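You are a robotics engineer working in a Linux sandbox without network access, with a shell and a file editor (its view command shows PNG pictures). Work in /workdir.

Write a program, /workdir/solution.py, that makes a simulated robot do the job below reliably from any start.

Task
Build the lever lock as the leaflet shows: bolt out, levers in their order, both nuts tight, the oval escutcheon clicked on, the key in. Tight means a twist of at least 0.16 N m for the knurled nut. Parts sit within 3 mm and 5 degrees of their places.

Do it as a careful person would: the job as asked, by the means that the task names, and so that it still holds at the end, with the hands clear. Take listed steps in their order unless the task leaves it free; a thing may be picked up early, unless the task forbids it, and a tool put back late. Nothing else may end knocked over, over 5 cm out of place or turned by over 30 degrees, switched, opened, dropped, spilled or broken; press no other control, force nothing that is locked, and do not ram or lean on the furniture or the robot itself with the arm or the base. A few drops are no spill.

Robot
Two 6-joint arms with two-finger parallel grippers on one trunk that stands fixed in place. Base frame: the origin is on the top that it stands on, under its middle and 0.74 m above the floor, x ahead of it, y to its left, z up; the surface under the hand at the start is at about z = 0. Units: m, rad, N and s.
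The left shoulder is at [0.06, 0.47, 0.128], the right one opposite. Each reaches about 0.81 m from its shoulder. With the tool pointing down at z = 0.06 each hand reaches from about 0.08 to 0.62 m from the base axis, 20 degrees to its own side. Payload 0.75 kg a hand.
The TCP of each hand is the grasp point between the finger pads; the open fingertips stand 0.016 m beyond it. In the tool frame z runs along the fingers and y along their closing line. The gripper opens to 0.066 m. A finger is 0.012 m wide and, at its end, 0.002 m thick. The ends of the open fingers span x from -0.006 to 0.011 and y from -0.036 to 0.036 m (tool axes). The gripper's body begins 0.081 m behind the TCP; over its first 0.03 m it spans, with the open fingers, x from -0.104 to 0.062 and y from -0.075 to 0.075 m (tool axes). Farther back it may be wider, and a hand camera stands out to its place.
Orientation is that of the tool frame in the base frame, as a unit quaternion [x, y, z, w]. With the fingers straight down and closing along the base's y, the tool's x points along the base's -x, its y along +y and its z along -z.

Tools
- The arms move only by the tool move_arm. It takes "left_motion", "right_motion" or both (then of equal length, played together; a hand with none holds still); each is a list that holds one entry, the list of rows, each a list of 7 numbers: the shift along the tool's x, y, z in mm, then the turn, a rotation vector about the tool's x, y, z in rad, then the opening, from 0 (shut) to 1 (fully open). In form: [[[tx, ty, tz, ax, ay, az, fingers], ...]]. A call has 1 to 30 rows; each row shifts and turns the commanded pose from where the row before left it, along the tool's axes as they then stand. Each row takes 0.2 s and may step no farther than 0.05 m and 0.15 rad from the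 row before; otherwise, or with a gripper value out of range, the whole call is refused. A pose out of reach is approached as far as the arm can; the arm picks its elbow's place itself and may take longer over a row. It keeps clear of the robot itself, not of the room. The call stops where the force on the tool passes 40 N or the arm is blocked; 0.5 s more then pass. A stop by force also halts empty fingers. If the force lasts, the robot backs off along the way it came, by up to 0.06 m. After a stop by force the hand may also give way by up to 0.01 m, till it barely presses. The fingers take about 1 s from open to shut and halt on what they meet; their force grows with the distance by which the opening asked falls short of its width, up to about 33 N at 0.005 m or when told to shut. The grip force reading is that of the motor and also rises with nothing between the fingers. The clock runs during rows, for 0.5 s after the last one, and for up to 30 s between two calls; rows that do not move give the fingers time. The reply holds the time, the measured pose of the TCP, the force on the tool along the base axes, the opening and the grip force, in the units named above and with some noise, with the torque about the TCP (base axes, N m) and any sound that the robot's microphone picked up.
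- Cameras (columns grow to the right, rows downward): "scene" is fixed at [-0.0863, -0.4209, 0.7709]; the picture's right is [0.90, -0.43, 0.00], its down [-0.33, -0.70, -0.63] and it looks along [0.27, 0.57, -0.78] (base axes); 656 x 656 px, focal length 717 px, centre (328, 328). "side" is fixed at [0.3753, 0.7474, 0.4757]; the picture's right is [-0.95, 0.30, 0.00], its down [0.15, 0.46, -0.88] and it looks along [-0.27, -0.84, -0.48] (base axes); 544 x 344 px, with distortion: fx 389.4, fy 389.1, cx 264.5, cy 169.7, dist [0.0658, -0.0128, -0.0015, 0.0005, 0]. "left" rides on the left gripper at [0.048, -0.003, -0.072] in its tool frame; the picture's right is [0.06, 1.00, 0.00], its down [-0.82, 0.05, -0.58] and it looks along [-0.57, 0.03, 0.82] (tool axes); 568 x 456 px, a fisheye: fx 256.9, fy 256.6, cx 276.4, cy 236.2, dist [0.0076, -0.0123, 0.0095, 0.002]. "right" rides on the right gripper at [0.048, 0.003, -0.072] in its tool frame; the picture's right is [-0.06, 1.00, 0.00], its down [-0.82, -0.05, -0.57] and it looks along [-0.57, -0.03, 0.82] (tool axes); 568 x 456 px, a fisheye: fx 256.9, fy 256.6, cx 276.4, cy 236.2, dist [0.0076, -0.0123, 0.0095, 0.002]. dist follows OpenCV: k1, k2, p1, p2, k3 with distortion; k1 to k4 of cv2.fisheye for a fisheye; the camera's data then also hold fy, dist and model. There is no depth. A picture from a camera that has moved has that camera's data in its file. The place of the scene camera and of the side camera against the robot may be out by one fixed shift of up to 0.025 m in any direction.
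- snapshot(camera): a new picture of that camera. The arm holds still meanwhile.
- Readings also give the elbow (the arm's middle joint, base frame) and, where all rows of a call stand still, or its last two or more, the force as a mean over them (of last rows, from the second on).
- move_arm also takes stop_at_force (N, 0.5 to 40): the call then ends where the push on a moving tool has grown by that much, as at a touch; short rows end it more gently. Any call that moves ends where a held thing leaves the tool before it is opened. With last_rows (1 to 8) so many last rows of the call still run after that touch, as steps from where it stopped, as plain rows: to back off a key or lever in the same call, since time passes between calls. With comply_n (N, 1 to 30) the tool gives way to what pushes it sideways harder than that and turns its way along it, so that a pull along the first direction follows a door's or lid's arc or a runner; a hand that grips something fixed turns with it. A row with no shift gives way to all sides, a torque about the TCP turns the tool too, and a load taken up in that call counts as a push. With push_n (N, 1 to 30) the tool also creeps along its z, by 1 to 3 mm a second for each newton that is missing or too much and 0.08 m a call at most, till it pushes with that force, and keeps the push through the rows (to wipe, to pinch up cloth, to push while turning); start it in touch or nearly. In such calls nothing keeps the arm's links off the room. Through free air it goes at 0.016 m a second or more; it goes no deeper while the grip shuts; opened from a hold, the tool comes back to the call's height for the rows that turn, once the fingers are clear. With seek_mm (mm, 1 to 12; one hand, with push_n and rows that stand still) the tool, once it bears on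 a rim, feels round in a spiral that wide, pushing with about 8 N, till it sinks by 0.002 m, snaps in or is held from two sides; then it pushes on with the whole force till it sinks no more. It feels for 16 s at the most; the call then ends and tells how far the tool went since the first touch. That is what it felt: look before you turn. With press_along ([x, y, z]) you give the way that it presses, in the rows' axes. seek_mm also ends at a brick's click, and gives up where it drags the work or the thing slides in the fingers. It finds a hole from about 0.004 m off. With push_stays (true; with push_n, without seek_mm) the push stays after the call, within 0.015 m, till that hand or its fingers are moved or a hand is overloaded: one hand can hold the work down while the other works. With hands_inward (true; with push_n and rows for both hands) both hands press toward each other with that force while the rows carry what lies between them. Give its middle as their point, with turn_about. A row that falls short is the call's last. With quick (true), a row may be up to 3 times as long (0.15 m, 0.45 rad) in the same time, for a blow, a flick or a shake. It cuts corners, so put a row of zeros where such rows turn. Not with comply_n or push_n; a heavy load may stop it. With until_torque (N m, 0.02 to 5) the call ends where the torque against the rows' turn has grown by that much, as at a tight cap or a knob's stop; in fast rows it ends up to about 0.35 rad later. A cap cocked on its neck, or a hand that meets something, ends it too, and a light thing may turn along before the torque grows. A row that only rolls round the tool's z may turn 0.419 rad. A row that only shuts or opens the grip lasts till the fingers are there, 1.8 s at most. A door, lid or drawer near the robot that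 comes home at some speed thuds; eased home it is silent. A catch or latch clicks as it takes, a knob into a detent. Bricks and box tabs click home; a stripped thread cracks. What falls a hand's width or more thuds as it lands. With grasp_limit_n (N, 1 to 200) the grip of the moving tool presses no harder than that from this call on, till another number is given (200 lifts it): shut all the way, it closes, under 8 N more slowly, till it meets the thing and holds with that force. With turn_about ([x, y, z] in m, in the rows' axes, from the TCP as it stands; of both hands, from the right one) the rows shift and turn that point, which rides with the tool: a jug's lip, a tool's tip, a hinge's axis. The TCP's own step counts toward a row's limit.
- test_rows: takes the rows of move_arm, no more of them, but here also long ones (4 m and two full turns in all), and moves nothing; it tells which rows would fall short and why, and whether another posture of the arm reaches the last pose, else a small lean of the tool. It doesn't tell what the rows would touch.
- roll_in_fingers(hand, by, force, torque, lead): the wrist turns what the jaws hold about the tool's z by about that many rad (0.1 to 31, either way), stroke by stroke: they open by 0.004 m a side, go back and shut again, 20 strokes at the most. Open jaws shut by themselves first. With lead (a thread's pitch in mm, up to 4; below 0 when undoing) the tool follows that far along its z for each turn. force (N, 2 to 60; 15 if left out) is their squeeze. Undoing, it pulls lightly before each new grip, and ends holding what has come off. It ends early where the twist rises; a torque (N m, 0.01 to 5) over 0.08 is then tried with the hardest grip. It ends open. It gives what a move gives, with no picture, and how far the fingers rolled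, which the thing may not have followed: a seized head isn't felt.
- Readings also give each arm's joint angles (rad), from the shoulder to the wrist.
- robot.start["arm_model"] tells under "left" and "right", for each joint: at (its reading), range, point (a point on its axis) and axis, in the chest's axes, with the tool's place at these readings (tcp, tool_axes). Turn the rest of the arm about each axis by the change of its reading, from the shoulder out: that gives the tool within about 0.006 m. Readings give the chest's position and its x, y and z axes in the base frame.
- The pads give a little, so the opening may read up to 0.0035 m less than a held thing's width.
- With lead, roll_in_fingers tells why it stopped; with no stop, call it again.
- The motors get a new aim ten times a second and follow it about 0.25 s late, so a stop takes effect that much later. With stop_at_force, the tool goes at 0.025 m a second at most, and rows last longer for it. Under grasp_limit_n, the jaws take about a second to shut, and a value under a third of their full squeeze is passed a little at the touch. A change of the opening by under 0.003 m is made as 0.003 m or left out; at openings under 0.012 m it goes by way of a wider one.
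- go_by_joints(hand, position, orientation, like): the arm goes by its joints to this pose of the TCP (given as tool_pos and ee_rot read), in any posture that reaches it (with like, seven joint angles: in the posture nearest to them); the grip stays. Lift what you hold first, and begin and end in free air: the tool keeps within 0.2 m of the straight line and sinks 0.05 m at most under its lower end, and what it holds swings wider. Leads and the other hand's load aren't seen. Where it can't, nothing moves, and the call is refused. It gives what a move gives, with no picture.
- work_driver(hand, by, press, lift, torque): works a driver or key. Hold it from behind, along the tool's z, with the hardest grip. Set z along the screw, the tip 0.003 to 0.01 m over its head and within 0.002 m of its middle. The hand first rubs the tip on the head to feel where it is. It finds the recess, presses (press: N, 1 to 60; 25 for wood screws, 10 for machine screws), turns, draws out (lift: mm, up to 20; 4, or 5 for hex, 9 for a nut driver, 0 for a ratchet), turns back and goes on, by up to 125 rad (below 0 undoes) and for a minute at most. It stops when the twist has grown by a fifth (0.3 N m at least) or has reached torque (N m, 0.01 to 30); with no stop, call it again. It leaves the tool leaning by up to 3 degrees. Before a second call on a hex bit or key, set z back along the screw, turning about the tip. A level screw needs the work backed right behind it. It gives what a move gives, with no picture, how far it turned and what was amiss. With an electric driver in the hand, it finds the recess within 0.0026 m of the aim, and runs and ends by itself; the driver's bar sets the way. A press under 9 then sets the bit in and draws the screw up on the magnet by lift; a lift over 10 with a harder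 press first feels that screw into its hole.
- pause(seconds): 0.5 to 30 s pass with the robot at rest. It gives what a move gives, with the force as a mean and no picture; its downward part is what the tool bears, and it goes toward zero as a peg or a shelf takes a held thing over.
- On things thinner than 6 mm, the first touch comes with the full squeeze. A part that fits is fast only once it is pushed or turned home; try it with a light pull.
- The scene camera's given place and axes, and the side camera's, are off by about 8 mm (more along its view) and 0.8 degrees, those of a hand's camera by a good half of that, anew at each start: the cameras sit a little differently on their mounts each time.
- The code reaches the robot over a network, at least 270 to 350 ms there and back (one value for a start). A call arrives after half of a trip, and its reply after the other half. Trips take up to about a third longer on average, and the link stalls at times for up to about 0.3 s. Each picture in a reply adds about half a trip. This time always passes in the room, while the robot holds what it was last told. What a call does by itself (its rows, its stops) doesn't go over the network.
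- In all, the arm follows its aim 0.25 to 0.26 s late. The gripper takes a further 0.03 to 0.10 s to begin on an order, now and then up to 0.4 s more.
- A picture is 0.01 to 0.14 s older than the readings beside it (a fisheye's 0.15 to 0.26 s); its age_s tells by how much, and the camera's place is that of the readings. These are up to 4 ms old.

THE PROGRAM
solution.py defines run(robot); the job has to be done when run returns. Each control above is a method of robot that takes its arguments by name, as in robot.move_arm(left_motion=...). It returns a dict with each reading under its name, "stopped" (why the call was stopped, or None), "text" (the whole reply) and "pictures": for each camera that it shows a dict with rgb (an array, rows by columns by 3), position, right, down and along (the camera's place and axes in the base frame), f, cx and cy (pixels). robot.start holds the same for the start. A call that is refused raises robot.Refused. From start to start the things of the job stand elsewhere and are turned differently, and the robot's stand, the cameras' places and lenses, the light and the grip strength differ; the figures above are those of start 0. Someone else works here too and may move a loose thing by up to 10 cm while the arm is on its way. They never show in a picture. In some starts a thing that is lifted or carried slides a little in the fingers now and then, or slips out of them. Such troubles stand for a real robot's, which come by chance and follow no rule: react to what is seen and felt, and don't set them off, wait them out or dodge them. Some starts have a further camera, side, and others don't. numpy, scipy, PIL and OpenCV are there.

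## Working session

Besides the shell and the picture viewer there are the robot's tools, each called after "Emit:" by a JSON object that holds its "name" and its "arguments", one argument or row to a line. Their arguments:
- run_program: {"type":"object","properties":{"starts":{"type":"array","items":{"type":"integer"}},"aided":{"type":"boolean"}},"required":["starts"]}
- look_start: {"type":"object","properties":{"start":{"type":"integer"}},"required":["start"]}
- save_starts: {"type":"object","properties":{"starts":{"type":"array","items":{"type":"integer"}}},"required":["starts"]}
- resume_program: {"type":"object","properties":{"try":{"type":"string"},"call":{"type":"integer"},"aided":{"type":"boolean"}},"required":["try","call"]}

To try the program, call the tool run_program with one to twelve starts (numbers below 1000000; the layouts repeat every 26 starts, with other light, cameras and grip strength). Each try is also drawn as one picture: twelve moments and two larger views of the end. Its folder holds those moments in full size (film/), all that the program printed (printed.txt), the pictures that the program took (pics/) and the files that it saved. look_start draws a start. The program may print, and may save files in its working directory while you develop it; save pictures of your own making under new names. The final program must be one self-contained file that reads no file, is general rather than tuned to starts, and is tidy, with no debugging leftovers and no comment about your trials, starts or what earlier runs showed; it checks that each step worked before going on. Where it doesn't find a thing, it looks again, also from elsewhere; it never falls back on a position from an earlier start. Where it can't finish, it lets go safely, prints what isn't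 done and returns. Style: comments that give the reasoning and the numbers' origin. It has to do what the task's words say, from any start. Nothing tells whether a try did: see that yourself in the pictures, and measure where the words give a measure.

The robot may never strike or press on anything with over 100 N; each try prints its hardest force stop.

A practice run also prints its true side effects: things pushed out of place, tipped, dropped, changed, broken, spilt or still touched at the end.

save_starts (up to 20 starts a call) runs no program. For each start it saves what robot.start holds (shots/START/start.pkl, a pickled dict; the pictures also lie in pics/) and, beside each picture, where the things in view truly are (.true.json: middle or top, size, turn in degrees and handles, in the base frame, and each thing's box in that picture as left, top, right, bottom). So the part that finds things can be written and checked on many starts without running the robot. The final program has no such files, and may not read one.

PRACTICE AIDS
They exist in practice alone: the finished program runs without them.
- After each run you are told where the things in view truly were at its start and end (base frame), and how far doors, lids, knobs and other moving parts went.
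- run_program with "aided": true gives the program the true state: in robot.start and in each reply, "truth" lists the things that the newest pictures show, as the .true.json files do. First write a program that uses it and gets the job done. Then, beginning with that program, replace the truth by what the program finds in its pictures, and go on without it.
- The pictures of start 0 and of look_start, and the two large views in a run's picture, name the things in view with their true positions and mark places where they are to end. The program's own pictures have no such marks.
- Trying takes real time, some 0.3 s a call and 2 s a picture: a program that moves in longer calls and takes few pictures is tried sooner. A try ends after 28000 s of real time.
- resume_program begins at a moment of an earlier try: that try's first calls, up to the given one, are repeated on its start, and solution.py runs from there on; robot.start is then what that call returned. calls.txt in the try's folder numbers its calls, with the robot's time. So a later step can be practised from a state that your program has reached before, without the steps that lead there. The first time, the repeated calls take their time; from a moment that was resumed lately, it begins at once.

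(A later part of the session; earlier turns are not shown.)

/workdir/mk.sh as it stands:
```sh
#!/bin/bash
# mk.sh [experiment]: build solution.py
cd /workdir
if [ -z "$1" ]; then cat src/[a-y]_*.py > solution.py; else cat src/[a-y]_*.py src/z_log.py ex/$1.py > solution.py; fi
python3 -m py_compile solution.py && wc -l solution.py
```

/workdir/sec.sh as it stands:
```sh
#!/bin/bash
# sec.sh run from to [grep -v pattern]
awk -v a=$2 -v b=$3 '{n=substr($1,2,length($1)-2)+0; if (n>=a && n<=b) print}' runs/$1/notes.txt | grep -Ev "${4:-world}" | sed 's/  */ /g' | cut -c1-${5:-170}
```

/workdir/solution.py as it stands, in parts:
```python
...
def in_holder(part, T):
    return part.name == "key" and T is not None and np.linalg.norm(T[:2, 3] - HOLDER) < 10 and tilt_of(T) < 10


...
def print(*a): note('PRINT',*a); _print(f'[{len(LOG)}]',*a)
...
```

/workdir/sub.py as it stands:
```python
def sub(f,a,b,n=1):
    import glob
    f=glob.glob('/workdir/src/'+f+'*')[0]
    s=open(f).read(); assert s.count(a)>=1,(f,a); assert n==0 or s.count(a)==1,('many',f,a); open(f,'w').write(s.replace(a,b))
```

View /workdir/v/a.png

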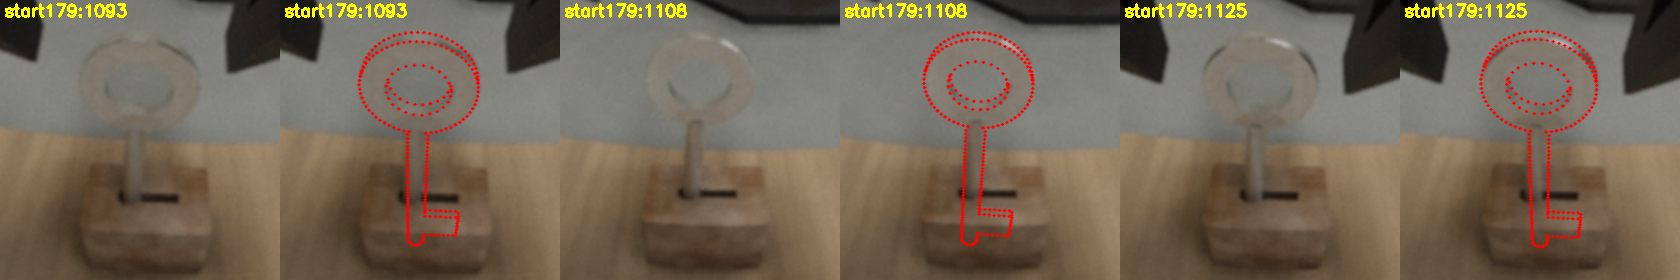

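```bash
cd /workdir; python3 - <<'E'
from sub import sub
sub('m_','(0.3 if in_holder(part, found.pose) else 0.55)','(0.18 if in_holder(part, found.pose) else 0.55)')
sub('n_','''    """One step, taken up again from wherever the part has got to if something goes wrong."""
    for _ in range(12):
''','''    """One step, taken up again from wherever the part has got to if something goes wrong, until
    that leads nowhere: the same trouble comes again and again."""
    troubles = []
    while len(troubles) < 14 and all(troubles.count(trouble) < 6 for trouble in troubles):
''')
sub('n_','''            print("Trouble:", trouble)
            part.upset = True
''','''            print("Trouble:", trouble)
            troubles.append(str(trouble))
            part.upset = True
''')
E
echo "CTX['budget']=4500" > ex/same.py; ./mk.sh same; tail -12 solution.py | cut -c1-120; grep -n "^def assemble" -A24 solution.py; grep -h "track key" runs/027_start1{55,63,65,61,73}/notes.txt | sed 's/  */ /g' | cut -c1-120 | grep -v "n1[0-9][0-9] "
```

```text
2430 solution.py
hook(Arm,'grip',lambda r,arm,o:note('grip',round(o,1),f'-> {arm.opening:.1f}',LOG[-1]['rep'][arm.hand+'_finger_force']))
hook(Arm,'press',lambda r,arm,n:note('push',n,arm.tool[:3,3],LOG[-1]['rep'].get('left_mean force')))
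work=run
def run(robot):
    spy=Spy(robot); t=CTX['t0']=time.time()
    C=[t for t in robot.start.get('truth') or [] if t['name']=='lever lock case']
    if C: CTX['C']=np.r_[np.array(C[0]['centre'][:2])*1000,12]
    try: work(spy)
    except Exception as e: note(traceback.format_exc()); _print('budget' if str(e)=='budget' else traceback.format_exc()
    finally:
        pickle.dump(LOG,open('log.pkl','wb')); open('notes.txt','w').write('\n'.join(NOTES)+'\n'); _print('calls',len(LO
CTX['budget']=4500
2287:def assemble(scene, part):
2288-    """One step, taken up again from wherever the part has got to if something goes wrong, until
2289-    that leads nowhere: the same trouble comes again and again."""
2290-    troubles = []
2291-    while len(troubles) < 14 and all(troubles.count(trouble) < 6 for trouble in troubles):
2292-        try:
2293-            for arm in scene.arms if part.upset else ():
2294-                put_away(scene, arm)
2295-            if not part.placed:
2296-                place(scene, fetch(scene, part), part)
2297-            if part.name == "nut":
2298-                screw_down(scene, part)
2299-            if part.name == "escutcheon":
2300-                click_on(scene, part)
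2301-            return True
2302-        except Trouble as trouble:
2303-            print("Trouble:", trouble)
2304-            troubles.append(str(trouble))
2305-            part.upset = True
2306-    return False
2307-
2308-
2309-def run(robot):
2310-    scene = Scene(robot)
2311-    to_do = list(scene.parts)
[814] track key 0.55 n287 d [ 0.57 -0.59 -0.95 -0.67 -2.33 0.3 ] | err [-0.1 0.9 -1. ] yaw 0.3 tilt 2.4/2
[814] track key 0.51 n287 d [ 0.51 -0.17 -3.79 -0.51 -2.31 0.68] | err [-0.2 1.2 0.2] yaw 0.7 tilt 2.4/2
[814] track key 0.28 n316 d [ 0.36 -0.11 -0.25 -0.34 0.01 0.25] | err [1.4 1.1 7.8] yaw 0.3 tilt 0.3/2
[765] track key 0.58 n291 d [ 0.92 -0.53 -0.82 -0.35 -2.9 -0.15] | err [-0.2 0.7 -0.9] yaw -0.1 tilt 2.9/2
[765] track key 0.57 n293 d [ 0.83 -0.44 -4.33 -0.36 -2.9 0.27] | err [-0.3 0.8 -0.4] yaw 0.3 tilt 2.9/2
[765] track key 0.31 n316 d [ 0.06 1.02 -1.48 0.89 -2.06 -4.32] | err [-0.5 1.4 6.5] yaw -4.3 tilt 2.2/2
[752] track key 0.65 n274 d [ 0.12 -0.83 -0.48 -1.09 -1.31 -0.6 ] | err [ 0.2 1. -0.5] yaw -0.6 tilt 1.7/1
[752] track key 0.51 n272 d [ 2.12 -0.69 -3.23 -1.11 -2.48 -0.76] | err [1.3 1.1 0.7] yaw -0.8 tilt 2.7/1
[752] track key 0.38 n297 d [ 1.13 -0.72 -0.7 -1.37 -0.93 -0.05] | err [1.5 1.3 7.3] yaw -0.1 tilt 1.7/1
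[962] track key 0.59 n282 d [ 0.31 -1.05 -0.83 -0.7 -0.91 0.41] | err [-0.4 0.5 -0.8] yaw 0.4 tilt 1.1/1
[962] track key 0.50 n284 d [ 0.57 -0.98 -3.11 -0.98 -1.54 0.64] | err [-0.6 0.7 0.9] yaw 0.6 tilt 1.8/1
[962] track key 0.33 n321 d [-0.87 -0.02 1.3 -0.21 0.89 -0.56] | err [-0.2 1.1 9.3] yaw -0.6 tilt 0.9/1
[645] track key 0.61 n300 d [ 1.28 0.07 -0.8 0.5 -3.22 -0.35] | err [ 0.9 0.7 -0.9] yaw 0.7 tilt 3.3/3
[645] track key 0.54 n302 d [ 1.37 0.59 -3.72 0.82 -3.4 0.71] | err [0.9 1. 0.2] yaw 1.7 tilt 3.5/3
[645] track key 0.30 n316 d [ 1.45 1.14 -1.15 0.11 -3.69 1.29] | err [0.7 2. 6.8] yaw 2.3 tilt 3.7/3
```

Emit:
{"name": "run_program", "arguments": {
  "starts": [183,196,204,192,201,186]
}}

```text
start 183: the program ran to its end; ended at 2870 s after 900 calls; force stops 0; side effects: none; picture: runs/028_start183/film.png
truly, at the start (base frame, m): lock bolt middle [0.356, 0.212, 0.018], turned 92.0 degrees; red-tipped lever middle [0.277, 0.226, 0.023], turned -90.0 degrees; white-tipped lever middle [0.13, 0.226, 0.023], turned -90.0 degrees; blue-tipped lever middle [0.204, 0.331, 0.023], turned -90.0 degrees; black-tipped lever middle [0.276, 0.331, 0.023], turned -90.0 degrees; green-tipped lever middle [0.13, 0.331, 0.023], turned -90.0 degrees; purple-tipped lever middle [0.203, 0.226, 0.023], turned -90.0 degrees; spring comb middle [0.357, 0.13, 0.011], turned 152.0 degrees; ward block middle [0.119, 0.042, 0.02], turned 111.0 degrees; lock cap middle [0.206, -0.07, 0.019], turned -90.0 degrees; six-lever key middle [0.133, -0.17, 0.054], turned -90.0 degrees; knurled nut middle [0.328, -0.169, 0.019], turned 53.0 degrees; knurled nut middle [0.382, -0.149, 0.007], turned 12.0 degrees; oval escutcheon middle [0.105, -0.055, 0.024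], turned 0.0 degrees; lock leaflet middle [0.509, 0.165, 0.133], turned -83.0 degrees; lever lock case middle [0.211, 0.08, 0.03], turned -90.0 degrees
truly, at the end (base frame, m): lock bolt middle [0.233, 0.098, 0.028], turned -90.0 degrees; red-tipped lever middle [0.23, 0.072, 0.019], turned -89.0 degrees; white-tipped lever middle [0.234, 0.072, 0.021], turned -91.0 degrees; blue-tipped lever middle [0.231, 0.073, 0.024], turned -90.0 degrees; black-tipped lever middle [0.229, 0.072, 0.026], turned -91.0 degrees; green-tipped lever middle [0.232, 0.072, 0.029], turned -90.0 degrees; purple-tipped lever middle [0.231, 0.073, 0.031], turned -90.0 degrees; spring comb middle [0.254, 0.07, 0.025], turned 90.0 degrees; ward block middle [0.182, 0.089, 0.023], turned -90.0 degrees; lock cap middle [0.21, 0.081, 0.042], turned -91.0 degrees; six-lever key middle [0.289, 0.112, 0.015], turned -30.0 degrees; knurled nut middle [0.176, 0.033, 0.044], turned -78.0 degrees; knurled nut middle [0.252, 0.129, 0.044], turned -28.0 degrees; oval escutcheon middle [0.194, 0.089, 0.05], turned 90.0 degrees; lever lock case middle [0.211, 0.081, 0.03], turned -90.0 degrees; lock kit board middle [0.205, 0.08, 0.019], turned -90.0 degrees
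[388] Trouble: the cap is not where it was
[710] Trouble: the key does not go in
[891] Trouble: the right hand was stopped
budget
calls 900 secs 4511 MB 318

start 196: the program ran to its end; ended at 1837 s after 529 calls; force stops 0; side effects: none; picture: runs/028_start196/film.png
truly, at the start (base frame, m): lock bolt middle [0.355, -0.002, 0.025], turned -90.0 degrees; red-tipped lever middle [0.328, 0.276, 0.023], turned -90.0 degrees; white-tipped lever middle [0.181, 0.276, 0.023], turned -90.0 degrees; blue-tipped lever middle [0.254, 0.381, 0.023], turned -90.0 degrees; black-tipped lever middle [0.327, 0.381, 0.023], turned -90.0 degrees; green-tipped lever middle [0.18, 0.381, 0.023], turned -90.0 degrees; purple-tipped lever middle [0.253, 0.276, 0.023], turned -90.0 degrees; spring comb middle [0.418, 0.0, 0.01], turned 175.0 degrees; ward block middle [0.114, -0.133, 0.018], turned 113.0 degrees; lock cap middle [0.256, -0.02, 0.019], turned -90.0 degrees; six-lever key middle [0.183, -0.12, 0.054], turned -90.0 degrees; knurled nut middle [0.431, -0.135, 0.007], turned -105.0 degrees; knurled nut middle [0.233, -0.13, 0.019], turned 176.0 degrees; oval escutcheon middle [0.155, -0.005, 0.024], turned 0.0 degrees; lever lock case middle [0.261, 0.13, 0.03], turned -90.0 degrees; lock kit board middle [0.255, 0.13, 0.019], turned -90.0 degrees
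truly, at the end (base frame, m): lock bolt middle [0.283, 0.147, 0.028], turned -90.0 degrees; red-tipped lever middle [0.281, 0.122, 0.019], turned -89.0 degrees; white-tipped lever middle [0.284, 0.122, 0.021], turned -89.0 degrees; blue-tipped lever middle [0.282, 0.122, 0.024], turned -89.0 degrees; black-tipped lever middle [0.28, 0.122, 0.026], turned -90.0 degrees; green-tipped lever middle [0.283, 0.122, 0.029], turned -89.0 degrees; purple-tipped lever middle [0.281, 0.122, 0.031], turned -89.0 degrees; spring comb middle [0.304, 0.12, 0.025], turned 90.0 degrees; ward block middle [0.232, 0.138, 0.023], turned -89.0 degrees; lock cap middle [0.261, 0.129, 0.042], turned -90.0 degrees; six-lever key middle [0.249, 0.137, 0.057], turned -91.0 degrees; knurled nut middle [0.302, 0.179, 0.044], turned -141.0 degrees; knurled nut middle [0.227, 0.082, 0.044], turned 91.0 degrees; oval escutcheon middle [0.244, 0.137, 0.05], turned -90.0 degrees; lever lock case middle [0.261, 0.13, 0.03], turned -90.0 degrees; lock kit board middle [0.255, 0.13, 0.019], turned -90.0 degrees
[529] The lock is built.
calls 529 secs 3214 MB 320

start 204: the program ran to its end; ended at 1963 s after 559 calls; force stops 0; side effects: none; picture: runs/028_start204/film.png
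truly, at the start (base frame, m): lock bolt middle [0.324, -0.064, 0.025], turned -98.0 degrees; red-tipped lever middle [0.278, 0.226, 0.023], turned -90.0 degrees; white-tipped lever middle [0.131, 0.226, 0.023], turned -90.0 degrees; blue-tipped lever middle [0.204, 0.331, 0.023], turned -90.0 degrees; black-tipped lever middle [0.277, 0.331, 0.023], turned -90.0 degrees; green-tipped lever middle [0.13, 0.331, 0.023], turned -90.0 degrees; purple-tipped lever middle [0.203, 0.226, 0.023], turned -90.0 degrees; spring comb middle [0.385, -0.04, 0.01], turned -85.0 degrees; ward block middle [0.063, -0.239, 0.014], turned 79.0 degrees; lock cap middle [0.206, -0.07, 0.019], turned -90.0 degrees; six-lever key middle [0.133, -0.17, 0.054], turned -90.0 degrees; knurled nut middle [0.206, -0.237, 0.007], turned 25.0 degrees; knurled nut middle [0.384, -0.148, 0.007], turned -141.0 degrees; oval escutcheon middle [0.105, -0.055, 0.024], turned 0.0 degrees; lever lock case middle [0.211, 0.08, 0.03], turned -90.0 degrees; lock kit board middle [0.205, 0.08, 0.019], turned -90.0 degrees
truly, at the end (base frame, m): lock bolt middle [0.233, 0.098, 0.028], turned -90.0 degrees; red-tipped lever middle [0.23, 0.073, 0.019], turned -90.0 degrees; white-tipped lever middle [0.233, 0.073, 0.021], turned -89.0 degrees; black-tipped lever middle [0.229, 0.073, 0.026], turned -90.0 degrees; green-tipped lever middle [0.232, 0.073, 0.029], turned -90.0 degrees; purple-tipped lever middle [0.231, 0.073, 0.031], turned -90.0 degrees; spring comb middle [0.254, 0.07, 0.025], turned -90.0 degrees; ward block middle [0.182, 0.088, 0.023], turned -90.0 degrees; lock cap middle [0.21, 0.08, 0.042], turned -90.0 degrees; six-lever key middle [0.199, 0.088, 0.057], turned -90.0 degrees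; knurled nut middle [0.177, 0.033, 0.044], turned -86.0 degrees; knurled nut middle [0.252, 0.129, 0.044], turned -53.0 degrees; oval escutcheon middle [0.194, 0.088, 0.05], turned -90.0 degrees; lever lock case middle [0.211, 0.081, 0.03], turned -90.0 degrees; lock kit board middle [0.205, 0.08, 0.019], turned -90.0 degrees; lock leaflet middle [0.524, 0.065, 0.133], turned -89.0 degrees
[421] Trouble: the nut is not where it was
[559] The lock is built.
calls 559 secs 3341 MB 322

start 192: the program ran to its end; ended at 2102 s after 626 calls; force stops 0; side effects: none; picture: runs/028_start192/film.png
truly, at the start (base frame, m): lock bolt middle [0.365, 0.014, 0.02], turned -110.0 degrees; red-tipped lever middle [0.278, 0.226, 0.023], turned -90.0 degrees; white-tipped lever middle [0.131, 0.226, 0.023], turned -90.0 degrees; blue-tipped lever middle [0.204, 0.331, 0.023], turned -90.0 degrees; black-tipped lever middle [0.277, 0.331, 0.023], turned -90.0 degrees; green-tipped lever middle [0.13, 0.331, 0.023], turned -90.0 degrees; purple-tipped lever middle [0.203, 0.226, 0.023], turned -90.0 degrees; spring comb middle [0.356, -0.09, 0.011], turned 45.0 degrees; ward block middle [0.086, -0.172, 0.02], turned 91.0 degrees; lock cap middle [0.206, -0.07, 0.019], turned -90.0 degrees; six-lever key middle [0.133, -0.17, 0.054], turned -90.0 degrees; knurled nut middle [0.228, -0.245, 0.007], turned 41.0 degrees; knurled nut middle [0.24, -0.272, 0.007], turned 118.0 degrees; oval escutcheon middle [0.105, -0.055, 0.024], turned 0.0 degrees; lock leaflet middle [0.53, 0.065, 0.133], turned -89.0 degrees; lever lock case middle [0.211, 0.08, 0.03], turned -90.0 degrees
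truly, at the end (base frame, m): lock bolt middle [0.233, 0.099, 0.028], turned -90.0 degrees; red-tipped lever middle [0.231, 0.073, 0.019], turned -91.0 degrees; white-tipped lever middle [0.233, 0.073, 0.021], turned -89.0 degrees; blue-tipped lever middle [0.232, 0.073, 0.024], turned -91.0 degrees; black-tipped lever middle [0.23, 0.073, 0.026], turned -91.0 degrees; green-tipped lever middle [0.233, 0.073, 0.029], turned -91.0 degrees; purple-tipped lever middle [0.231, 0.073, 0.031], turned -89.0 degrees; spring comb middle [0.254, 0.071, 0.025], turned -90.0 degrees; lock cap middle [0.211, 0.08, 0.042], turned -90.0 degrees; six-lever key middle [0.2, 0.088, 0.057], turned -89.0 degrees; knurled nut middle [0.177, 0.033, 0.044], turned -156.0 degrees; knurled nut middle [0.252, 0.13, 0.044], turned 179.0 degrees; oval escutcheon middle [0.195, 0.088, 0.05], turned 90.0 degrees; lever lock case middle [0.211, 0.081, 0.03], turned -90.0 degrees; lock kit board middle [0.205, 0.08, 0.019], turned -90.0 degrees; lock leaflet middle [0.53, 0.065, 0.133], turned -89.0 degrees
[363] Trouble: the left hand was stopped
[626] The lock is built.
calls 626 secs 3451 MB 321

start 201: the program ran to its end; ended at 1802 s after 531 calls; force stops 0; side effects: none; picture: runs/028_start201/film.png
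truly, at the start (base frame, m): lock bolt middle [0.407, -0.112, 0.021], turned -66.0 degrees; red-tipped lever middle [0.328, 0.276, 0.023], turned -90.0 degrees; white-tipped lever middle [0.181, 0.276, 0.023], turned -90.0 degrees; blue-tipped lever middle [0.254, 0.381, 0.023], turned -90.0 degrees; black-tipped lever middle [0.327, 0.381, 0.023], turned -90.0 degrees; green-tipped lever middle [0.18, 0.381, 0.023], turned -90.0 degrees; purple-tipped lever middle [0.253, 0.276, 0.023], turned -90.0 degrees; spring comb middle [0.362, 0.148, 0.022], turned -123.0 degrees; ward block middle [0.176, 0.096, 0.02], turned -99.0 degrees; lock cap middle [0.256, -0.02, 0.019], turned -90.0 degrees; six-lever key middle [0.183, -0.12, 0.054], turned -90.0 degrees; knurled nut middle [0.261, -0.151, 0.019], turned 175.0 degrees; knurled nut middle [0.309, -0.164, 0.019], turned -147.0 degrees; oval escutcheon middle [0.155, -0.005, 0.024], turned 0.0 degrees; lever lock case middle [0.261, 0.13, 0.03], turned -90.0 degrees; lock kit board middle [0.255, 0.13, 0.019], turned -90.0 degrees
truly, at the end (base frame, m): lock bolt middle [0.282, 0.148, 0.028], turned -90.0 degrees; red-tipped lever middle [0.278, 0.122, 0.019], turned -88.0 degrees; white-tipped lever middle [0.282, 0.122, 0.021], turned -89.0 degrees; blue-tipped lever middle [0.281, 0.122, 0.024], turned -90.0 degrees; black-tipped lever middle [0.278, 0.122, 0.026], turned -89.0 degrees; green-tipped lever middle [0.282, 0.122, 0.029], turned -91.0 degrees; purple-tipped lever middle [0.28, 0.122, 0.031], turned -90.0 degrees; spring comb middle [0.303, 0.12, 0.025], turned 90.0 degrees; ward block middle [0.232, 0.138, 0.023], turned -90.0 degrees; lock cap middle [0.26, 0.13, 0.042], turned -90.0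 degrees; six-lever key middle [0.249, 0.138, 0.057], turned -89.0 degrees; knurled nut middle [0.301, 0.179, 0.044], turned 125.0 degrees; knurled nut middle [0.226, 0.082, 0.044], turned 110.0 degrees; oval escutcheon middle [0.244, 0.138, 0.05], turned 90.0 degrees; lock leaflet middle [0.513, 0.211, 0.133], turned -89.0 degrees; lever lock case middle [0.26, 0.13, 0.03], turned -90.0 degrees
[531] The lock is built.
calls 531 secs 3210 MB 314

start 186: the program ran to its end; ended at 2193 s after 622 calls; force stops 0; side effects: none; picture: runs/028_start186/film.png
truly, at the start (base frame, m): lock bolt middle [0.406, -0.014, 0.018], turned -89.0 degrees; red-tipped lever middle [0.328, 0.276, 0.023], turned -90.0 degrees; white-tipped lever middle [0.181, 0.276, 0.023], turned -90.0 degrees; blue-tipped lever middle [0.254, 0.381, 0.023], turned -90.0 degrees; black-tipped lever middle [0.327, 0.381, 0.023], turned -90.0 degrees; green-tipped lever middle [0.18, 0.381, 0.023], turned -90.0 degrees; purple-tipped lever middle [0.253, 0.276, 0.023], turned -90.0 degrees; spring comb middle [0.403, 0.345, 0.01], turned -94.0 degrees; ward block middle [0.106, 0.325, 0.015], turned -144.0 degrees; lock cap middle [0.258, -0.013, 0.019], turned 88.0 degrees; six-lever key middle [0.183, -0.12, 0.054], turned -90.0 degrees; knurled nut middle [0.274, -0.203, 0.007], turned 25.0 degrees; knurled nut middle [0.421, -0.136, 0.007], turned -28.0 degrees; oval escutcheon middle [0.155, -0.005, 0.024], turned 0.0 degrees; lever lock case middle [0.261, 0.13, 0.03], turned -90.0 degrees; lock kit board middle [0.255, 0.13, 0.019], turned -90.0 degrees
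truly, at the end (base frame, m): lock bolt middle [0.283, 0.148, 0.028], turned -90.0 degrees; red-tipped lever middle [0.281, 0.122, 0.019], turned -90.0 degrees; white-tipped lever middle [0.283, 0.123, 0.021], turned -89.0 degrees; blue-tipped lever middle [0.282, 0.122, 0.024], turned -90.0 degrees; black-tipped lever middle [0.28, 0.122, 0.026], turned -90.0 degrees; green-tipped lever middle [0.283, 0.122, 0.029], turned -89.0 degrees; purple-tipped lever middle [0.281, 0.122, 0.031], turned -89.0 degrees; spring comb middle [0.304, 0.12, 0.025], turned 90.0 degrees; ward block middle [0.232, 0.138, 0.023], turned -90.0 degrees; lock cap middle [0.26, 0.13, 0.042], turned -89.0 degrees; six-lever key middle [0.249, 0.138, 0.057], turned -90.0 degrees; knurled nut middle [0.227, 0.082, 0.044], turned 9.0 degrees; knurled nut middle [0.302, 0.179, 0.044], turned -26.0 degrees; oval escutcheon middle [0.244, 0.138, 0.05], turned 90.0 degrees; lock leaflet middle [0.547, 0.208, 0.133], turned -92.0 degrees; lever lock case middle [0.261, 0.13, 0.03], turned -90.0 degrees
[622] The lock is built.
calls 622 secs 3493 MB 316
```

```bash
cd /workdir; a=$(grep "===== key" runs/028_start183/notes.txt | cut -d] -f1 | tr -d [); ./sec.sh 028_start183 $a 760 'world|put_away|move ' 150 | cut -c1-135 | head -75
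```

```text
[624] track escutcheon 0.74 n102 d [-0.07 0.21 -0.85 -0.36 0.01 0.05] 
[624] ===== key 3383 s
[624] take left 12.5 lean 30 [ 0. 3.77 82.83 110.4 110.4 -29.58] 44 None 0.5s
[624] -- pick
[627] track key 0.53 n130 d [ 2.72 -3.35 -0.75 -0.91 -2.07 -0.35] 
[627] rating 0.62
[629] track key 0.39 n144 d [ 1. 0.64 -0.03 -0.04 -1.82 0.91] 
[634] grip 0 -> 26.8 32.9
[636] hand key 0.45 n167 SLID d [ 0.1 0.66 -0.16 1.66 0.24 -1.24] seat [ -67.83 -258.17 32.45 0.52 -1.78 0.15] 
[636] -- lead_in
[638] hand key 0.53 n166 SLID d [ 0.14 -0.2 -0. -0.14 0.01 -0.29] seat [-0.74 -0.87 48.24 -1.24 0.23 -0.23] 
[641] hand key 0.54 n167 SLID d [ 0. 0.04 -0.19 0.04 0.03 0.1 ] seat [-0.17 0.71 39.93 0.09 0. 0.09] 
[643] hand key 0.58 n164 SLID d [-0.46 0.1 0.07 0.17 0.72 -0.09] seat [ 1.1 -3.87 35.13 -1.58 -0.33 0.34] 
[645] hand key 0.58 n165 SLID d [-0.17 -0. 0.09 -0.12 0.46 -0.22] seat [ 0.64 -4.18 41.01 -2.22 -0.28 0.55] 
[647] hand key 0.58 n165 SLID d [ 0.08 -0.02 -0.03 0.14 -0.22 0.3 ] seat [-0.57 0.53 39.76 0.41 0.03 0.26] 
[649] hand key 0.58 n166 SLID d [ 0.26 -0.02 -0.03 -0.04 -1.48 -0.04] seat [ 1.63 -0.85 35.08 0.83 -0.35 -0.24] 
[651] hand key 0.57 n168 SLID d [-0.02 -0.01 0.02 0.03 0.12 0.06] seat [ 1.64 0.58 39.47 0.93 -0.45 -0.43] 
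[654] hand key 0.58 n169 SLID d [ 0.07 -0.04 -0.02 -0.05 -0.13 0.12] seat [ 0.78 0.29 40.9 0.15 -0.05 0.1 ] 
[656] hand key 0.59 n170 SLID d [ 0.12 -0.01 -0.02 0.02 -1.22 -0.12] seat [-0.78 -0.95 34.94 0.4 0. 0.01] 
[658] hand key 0.58 n170 SLID d [ 0.15 0.04 -0.06 0.02 -0.35 -0.06] seat [-0.22 -1.35 41.74 0.59 -0.03 0.21] 
[663] hand key 0.59 n170 SLID d [ 0.02 -0. -0.06 0.04 0.02 0.08] seat [-0.04 0.43 39.85 0.12 0.01 0.05] 
[665] hand key 0.60 n170 SLID d [ 0.25 -0.07 0.21 -0.09 -1.72 0.13] seat [-0.78 -0.18 35.13 1.11 0.41 0.15] 
[667] hand key 0.62 n172 SLID d [ 0.11 0.03 -0.17 0.05 -0.25 -0.05] seat [-1.53 0.14 38.98 1.38 0.52 -0.04] 
[671] hand key 0.59 n172 SLID d [-0.02 0.01 -0.04 0.05 0.06 0.16] seat [ 0.75 -0.13 40.73 0.02 -0.04 0.34] 
[673] hand key 0.52 n171 SLID d [-0.03 0.01 0.29 0.01 -0.04 -0.08] seat [ 1.85 -2.76 35.36 -0.63 -0.31 0.17] 
[675] hand key 0.57 n175 SLID d [ 0.5 0.01 -0.32 -0.05 -1.77 -0.07] seat [ 1.27 -0.55 39.95 1.15 -0.19 -0.13] 
[677] hand key 0.59 n175 SLID d [-0.01 -0.02 -0.03 -0.06 -0.01 -0.07] seat [-0.03 0.06 40.48 -0.03 0.02 0.02] 
[679] hand key 0.51 n174 SLID d [-0.2 0.04 0.41 0.13 0.37 0.11] seat [ 1.06 -2.26 35.52 -1.04 -0.39 0.22] 
[681] hand key 0.51 n174 SLID d [-0.22 0.03 0.13 0.15 0.59 -0.01] seat [ 0.91 -2.13 40.04 -1.5 -0.54 0.1 ] 
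[683] hand key 0.54 n174 SLID d [ 0.27 -0.07 -0.13 -0.18 -0.78 -0.01] seat [ 1.08 1.12 40.39 0.79 0.18 0.12] 
[687] hand key 0.53 n174 SLID d [-0.18 0.04 0.05 0.09 0.23 -0.02] seat [ 0.38 0.23 40.04 -0.3 -0.23 -0.1 ] 
[689] hand key 0.55 n175 SLID d [ 0.3 0.03 0.33 -0.01 -1.14 -0.04] seat [-1.04 -1.83 35.54 0.27 -0.12 0.21] 
[691] hand key 0.52 n175 SLID d [-0.27 -0. 0.24 0.11 0.78 0.23] seat [-1.37 -2.84 40.86 -0.57 0.13 0.74] 
[696] hand key 0.61 n178 SLID d [ 1.5 -0.02 -1.07 0.07 -5.06 0.25] seat [ 1.47 4.1 41.88 4.78 0.01 0.2 ] 
[699] hand key 0.62 n178 SLID d [ 0.08 -0.03 -0.07 0.03 -0.13 0.05] seat [-0.83 0.65 40.04 0.34 0.29 0.24] 
[704] hand key 0.63 n178 SLID d [-0.04 -0.02 0.02 -0.02 0.06 -0. ] seat [ 0.24 1.84 39.42 0.38 -0.17 -0.12] 
[706] hand key 0.62 n178 SLID d [ 0.06 0.01 -0.04 0.04 -0.1 0.01] seat [-0.22 -0.46 40.02 0.01 0.14 0.2 ] 
[708] hand key 0.58 n181 SLID d [ 0.24 -0.03 0.49 -0.14 -2.4 0.14] seat [-1.45 -0.68 35.56 1.61 0.42 0. ] 
[710] hand key 0.57 n181 SLID d [ 0.1 0.05 -0.02 -0.03 -0.11 -0.02] seat [-3.28 0.38 40.92 1.68 0.56 -0.35] 
[710] PRINT Trouble: the key does not go in
[712] hand key 0.57 n181 SLID d [-0.14 -0.09 0.13 -0.08 0.25 0.04] seat [-1.98 -0.89 42.09 1.15 0.52 -0.09] 
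[718] hand key 0.54 n181 SLID d [-0.06 -0.02 -0.04 -0.04 -0.17 -0.05] seat [ -66.92 -255.5 23.43 0.8 -0.14 -0.1 ] 
[723] hand key 0.57 n181 SLID d [-0.02 -0.01 -0.05 0.06 0. 0. ] seat [ -64.48 -257.98 27.24 -0.06 -0.29 -0.05] 
[725] hand key 0.57 n182 SLID d [ 0.04 0.01 -0.07 0.05 -0.06 0.06] seat [ -65.34 -258.05 27.61 0.01 -0.41 -0.12] 
[727] hand key 0.57 n181 SLID d [-0.1 -0. 0.13 -0.05 0.26 -0.03] seat [ -67.18 -259.84 22.58 -0.79 0.27 0.11] 
[732] hand key 0.56 n181 SLID d [ 0.1 0.02 -0.11 0.08 -0.2 0.01] seat [ -65.72 -257.67 25.95 0.44 -0.19 -0.1 ] 
[734] hand key 0.56 n181 SLID d [ 0.22 -0.01 -0.14 -0.03 -1.12 -0.18] seat [ -64.97 -259.88 22.5 0.46 -0.13 0.1 ] 
[739] hand key 0.57 n182 SLID d [-0.08 -0.02 0.13 0.04 0.14 0.09] seat [ -66.46 -257.12 26.22 0.13 0.11 0.07] 
[743] hand key 0.56 n182 SLID d [-0.03 0.01 0.18 0.05 -0.03 0.05] seat [ -65.42 -256.8 26.46 0.36 -0.09 -0.08] 
[747] hand key 0.57 n183 SLID d [ 0.02 -0.01 -0.16 0. 0. -0.01] seat [ -65.46 -258.03 27.13 0.03 -0.19 -0.03] 
[749] hand key 0.55 n183 SLID d [ 0.12 0.02 -0.03 -0.06 -0.79 -0.17] seat [ -65.49 -258.89 22.72 0.11 -0.09 -0.12] 
[752] hand key 0.56 n183 SLID d [ 0.06 -0.04 -0.04 0.04 -0.1 0.1 ] seat [ -65.37 -257.62 26.68 0.15 -0.25 -0.22] 
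[754] hand key 0.56 n183 SLID d [ 0.05 0.01 0.17 -0.12 -0.67 -0.22] seat [ -65.36 -259.61 22.7 -0.14 -0.34 -0.28] 
[755] -- set_down
[757] hand key 0.69 n182 SLID d [-0.09 0.23 0.7 0.23 -0.29 0.01] seat [100.35 6.16 22.03 -25.73 0.69 0.44] 
```

```bash
cd /workdir; ./sec.sh 028_start183 760 900 'world|put_away|move ' 150 | cut -c1-135 | head -70
```

```text
[762] grip 38.0 -> 37.8 0.0
[764] grip 66.0 -> 65.8 0.0
[764] -- find
[767] examine key at [90. 40. 55.] 1 [(1.0, 91), (0.99, 90), (0.98, 89), (0.97, 88)] 
[767] inspect key True [90.7 58.3 3.5] y3 t90
[767] take left 2.0 lean 0 [ 0. -13. 73.15 -69.28 69.28 69.28] 44 [ -10. -90. 2.65 -0. -127.28 127.28] 6.0s
[767] -- pick
[771] track key 0.69 n214 d [-1.36 2.8 1.27 0.37 1.11 -0.11] 
[771] rating 0.80
[773] track key 0.62 n213 d [-0.01 -0.24 -0.23 0.81 -0.02 0.07] 
[778] grip 0 -> 26.8 32.9
[780] hand key 0.67 n192 SLID d [-0.08 -0.01 0.41 -0.1 1.87 -0.7 ] seat [101.63 8.89 10.44 -88.17 -0.85 0.22] 
[780] -- set_down
[783] hand key 0.77 n190 SLID d [ 0.69 -0.18 0.18 -0.3 -2.16 0.15] seat [ -0.55 -94.97 20.5 0.81 -131.16 123.05] 
[788] grip 38.0 -> 37.8 0.0
[790] grip 66.0 -> 65.8 0.1
[790] -- find
[792] examine key at [ -10. -150. 3.] 1 [(0.86, 89), (0.86, 90), (0.85, 90), (0.84, 88)] 
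[795] examine key at [ -10. -150. 3.] 2 [(0.63, 93), (0.56, 87), (0.55, 90), (0.55, 90)] 
[795] inspect key True [ -9.4 -129.2 6.9] y171 t94
[795] take left 2.5 lean 0 [ 1.41 -8.77 36.17 -59.9 -70.36 -63.71] 17.99645898383836 None 15.8s
[795] -- pick
[797] track key 0.80 n190 d [-1.97 1.56 1.63 0.38 0.27 0.51] 
[797] rating 0.86
[799] track key 0.75 n190 d [ 0.24 1.42 -0.69 0.39 -0.23 0.19] 
[806] grip 0 -> 3.7 33.3
[808] hand key 0.80 n136 SLID d [ 0.38 -0.04 0.5 -0.29 0.01 -0.1 ] seat [ 0.9 -97.01 15.39 9.11 -126.33 119.86] 
[808] -- set_down
[810] hand key 0.79 n136 SLID d [-0.03 0. 0.04 -0.26 0.06 -0.21] seat [ 98.8 -93.25 18.32 0.4 -128.66 125.75] 
[814] grip 14.7 -> 14.9 0.0
[816] grip 66.0 -> 65.6 0.1
[816] -- find
[818] examine key at [ 90. -150. 3.] 1 [(1.03, 88), (1.03, 88), (1.03, 89), (1.02, 88)] 
[818] inspect key True [ 89.1 -133.4 2.2] y173 t88
[818] take right 20.1 lean 44 [ -0. -9.07 81.48 -100.84 100.84 41.77] 44 None 0.2s
[818] -- pick
[823] track key 0.71 n207 d [-0.02 0.36 -1.93 -0.97 0.31 0.08] 
[823] rating 0.94
[825] track key 0.70 n203 d [-0.46 -0.64 -0.02 -0.81 0.04 0.15] 
[833] grip 0 -> 26.6 32.9
[835] hand key 0.64 n188 SLID d [-1.18 -0.59 -0.16 -2.43 0.79 2.44] seat [ 97.95 -103.09 6.41 7.97 -123.27 127.22] 
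[835] -- lead_in
[838] hand key 0.65 n188 SLID d [-0.4 0.01 -0.3 -0.14 0.46 0. ] seat [ 0.6 -3.67 39.5 -0.77 -0.36 0.24] 
[840] hand key 0.65 n187 SLID d [-0.11 -0.08 0.29 -0.07 0.11 0.23] seat [ 0.36 0.22 44.1 0.15 -0.32 0.23] 
[842] hand key 0.66 n181 SLID d [ 0.79 -0.02 -0.25 0.04 -2.44 0.21] seat [-0.12 -1.52 35.63 -1.79 -0.33 0.1 ] 
[844] hand key 0.66 n186 SLID d [-0.11 0.08 0.07 0.03 0.37 -0.15] seat [-0.33 -3.09 38.64 -1.86 -0.08 -0.09] 
[847] hand key 0.61 n186 SLID d [-0.01 -0.02 0.01 -0.08 -0.12 0.09] seat [-0.7 -0.28 43.59 -0.19 -0.13 0.36] 
[849] hand key 0.67 n187 SLID d [ 0.26 -0.01 0.09 -0.01 -1.11 -0.02] seat [ 0.49 0.45 35.7 -0.49 -0.1 -0.21] 
[851] hand key 0.63 n187 SLID d [ 0.11 -0.01 -0.11 -0.11 -0.23 -0.09] seat [ 0.33 -0.35 41.19 -0.79 0.06 -0.53] 
[856] hand key 0.66 n187 SLID d [-0.22 0. 0.15 0.06 0.43 0.14] seat [ 0.13 1.08 45.16 0.62 -0.04 0.22] 
[861] hand key 0.65 n187 SLID d [ 0.23 -0.05 -0.09 -0.08 -0.34 0.04] seat [ 0.21 -1.74 42.22 -0.56 -0.4 0.46] 
[866] hand key 0.64 n187 SLID d [-0.18 0.01 0.01 0.04 0.36 0.19] seat [ 1.65 0.76 43.81 0.45 -0.5 0.18] 
[868] hand key 0.64 n187 SLID d [-0.08 0. -0.07 -0.02 0.63 -0.04] seat [ 0.37 1.41 43.07 0.6 -0.16 0.18] 
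[872] hand key 0.64 n187 SLID d [ 0.19 -0.02 -0.01 0.02 -0.76 0.17] seat [-2.94 1.43 44.73 -0.34 0.16 0.28] 
[877] hand key 0.62 n187 SLID d [-0.02 0. -0.03 -0.06 0.23 -0.06] seat [ 1.37 -0.16 44.09 0.21 0.01 -0.15] 
[879] hand key 0.65 n187 SLID d [-0.55 0.15 0.32 -0.07 1.04 -0.11] seat [-2.36 3.13 33.62 1.38 0.36 -0.22] 
[881] hand key 0.65 n188 SLID d [ 0.29 -0.09 -0.22 0.01 -0.24 0.31] seat [-1.66 3.23 43.05 1.31 0.1 -0.29] 
[886] hand key 0.63 n187 SLID d [-0.11 -0.07 0.01 -0.13 0.37 0.01] seat [ 0. -0.05 44.44 0.47 -0.06 0.11] 
[888] hand key 0.64 n186 SLID d [ 0.19 0.11 0.06 0.02 -0.86 0.02] seat [ 1.21 0.77 35.79 -0.3 -0.37 -0.09] 
[890] hand key 0.61 n187 SLID d [ 0.23 -0.14 -0.22 -0.14 -0.64 0.43] seat [ 2.67 -0.35 41.77 -1.13 -0.86 -0.12] 
[891] STOPPED move_arm stopped in row 4 (right hand): the held thing left the tool; the commanded pose is now the measured one
[891] PRINT Trouble: the right hand was stopped
[892] grip 4.0 -> 4.0 0.0
[892] -- find
[896] examine key at [-11. 10. 96.] 1 [(0.49, 1), (0.45, 0), (0.37, 93), (0.35, 90)] 
[899] examine key at [-11. 10. 96.] 2 [(0.49, 1), (0.48, 0), (0.31, 90), (0.3, 90)] 
[899] inspect key False [-11.4 9.7 78. ] y-0 t0
[900] Traceback (most recent call last):
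```

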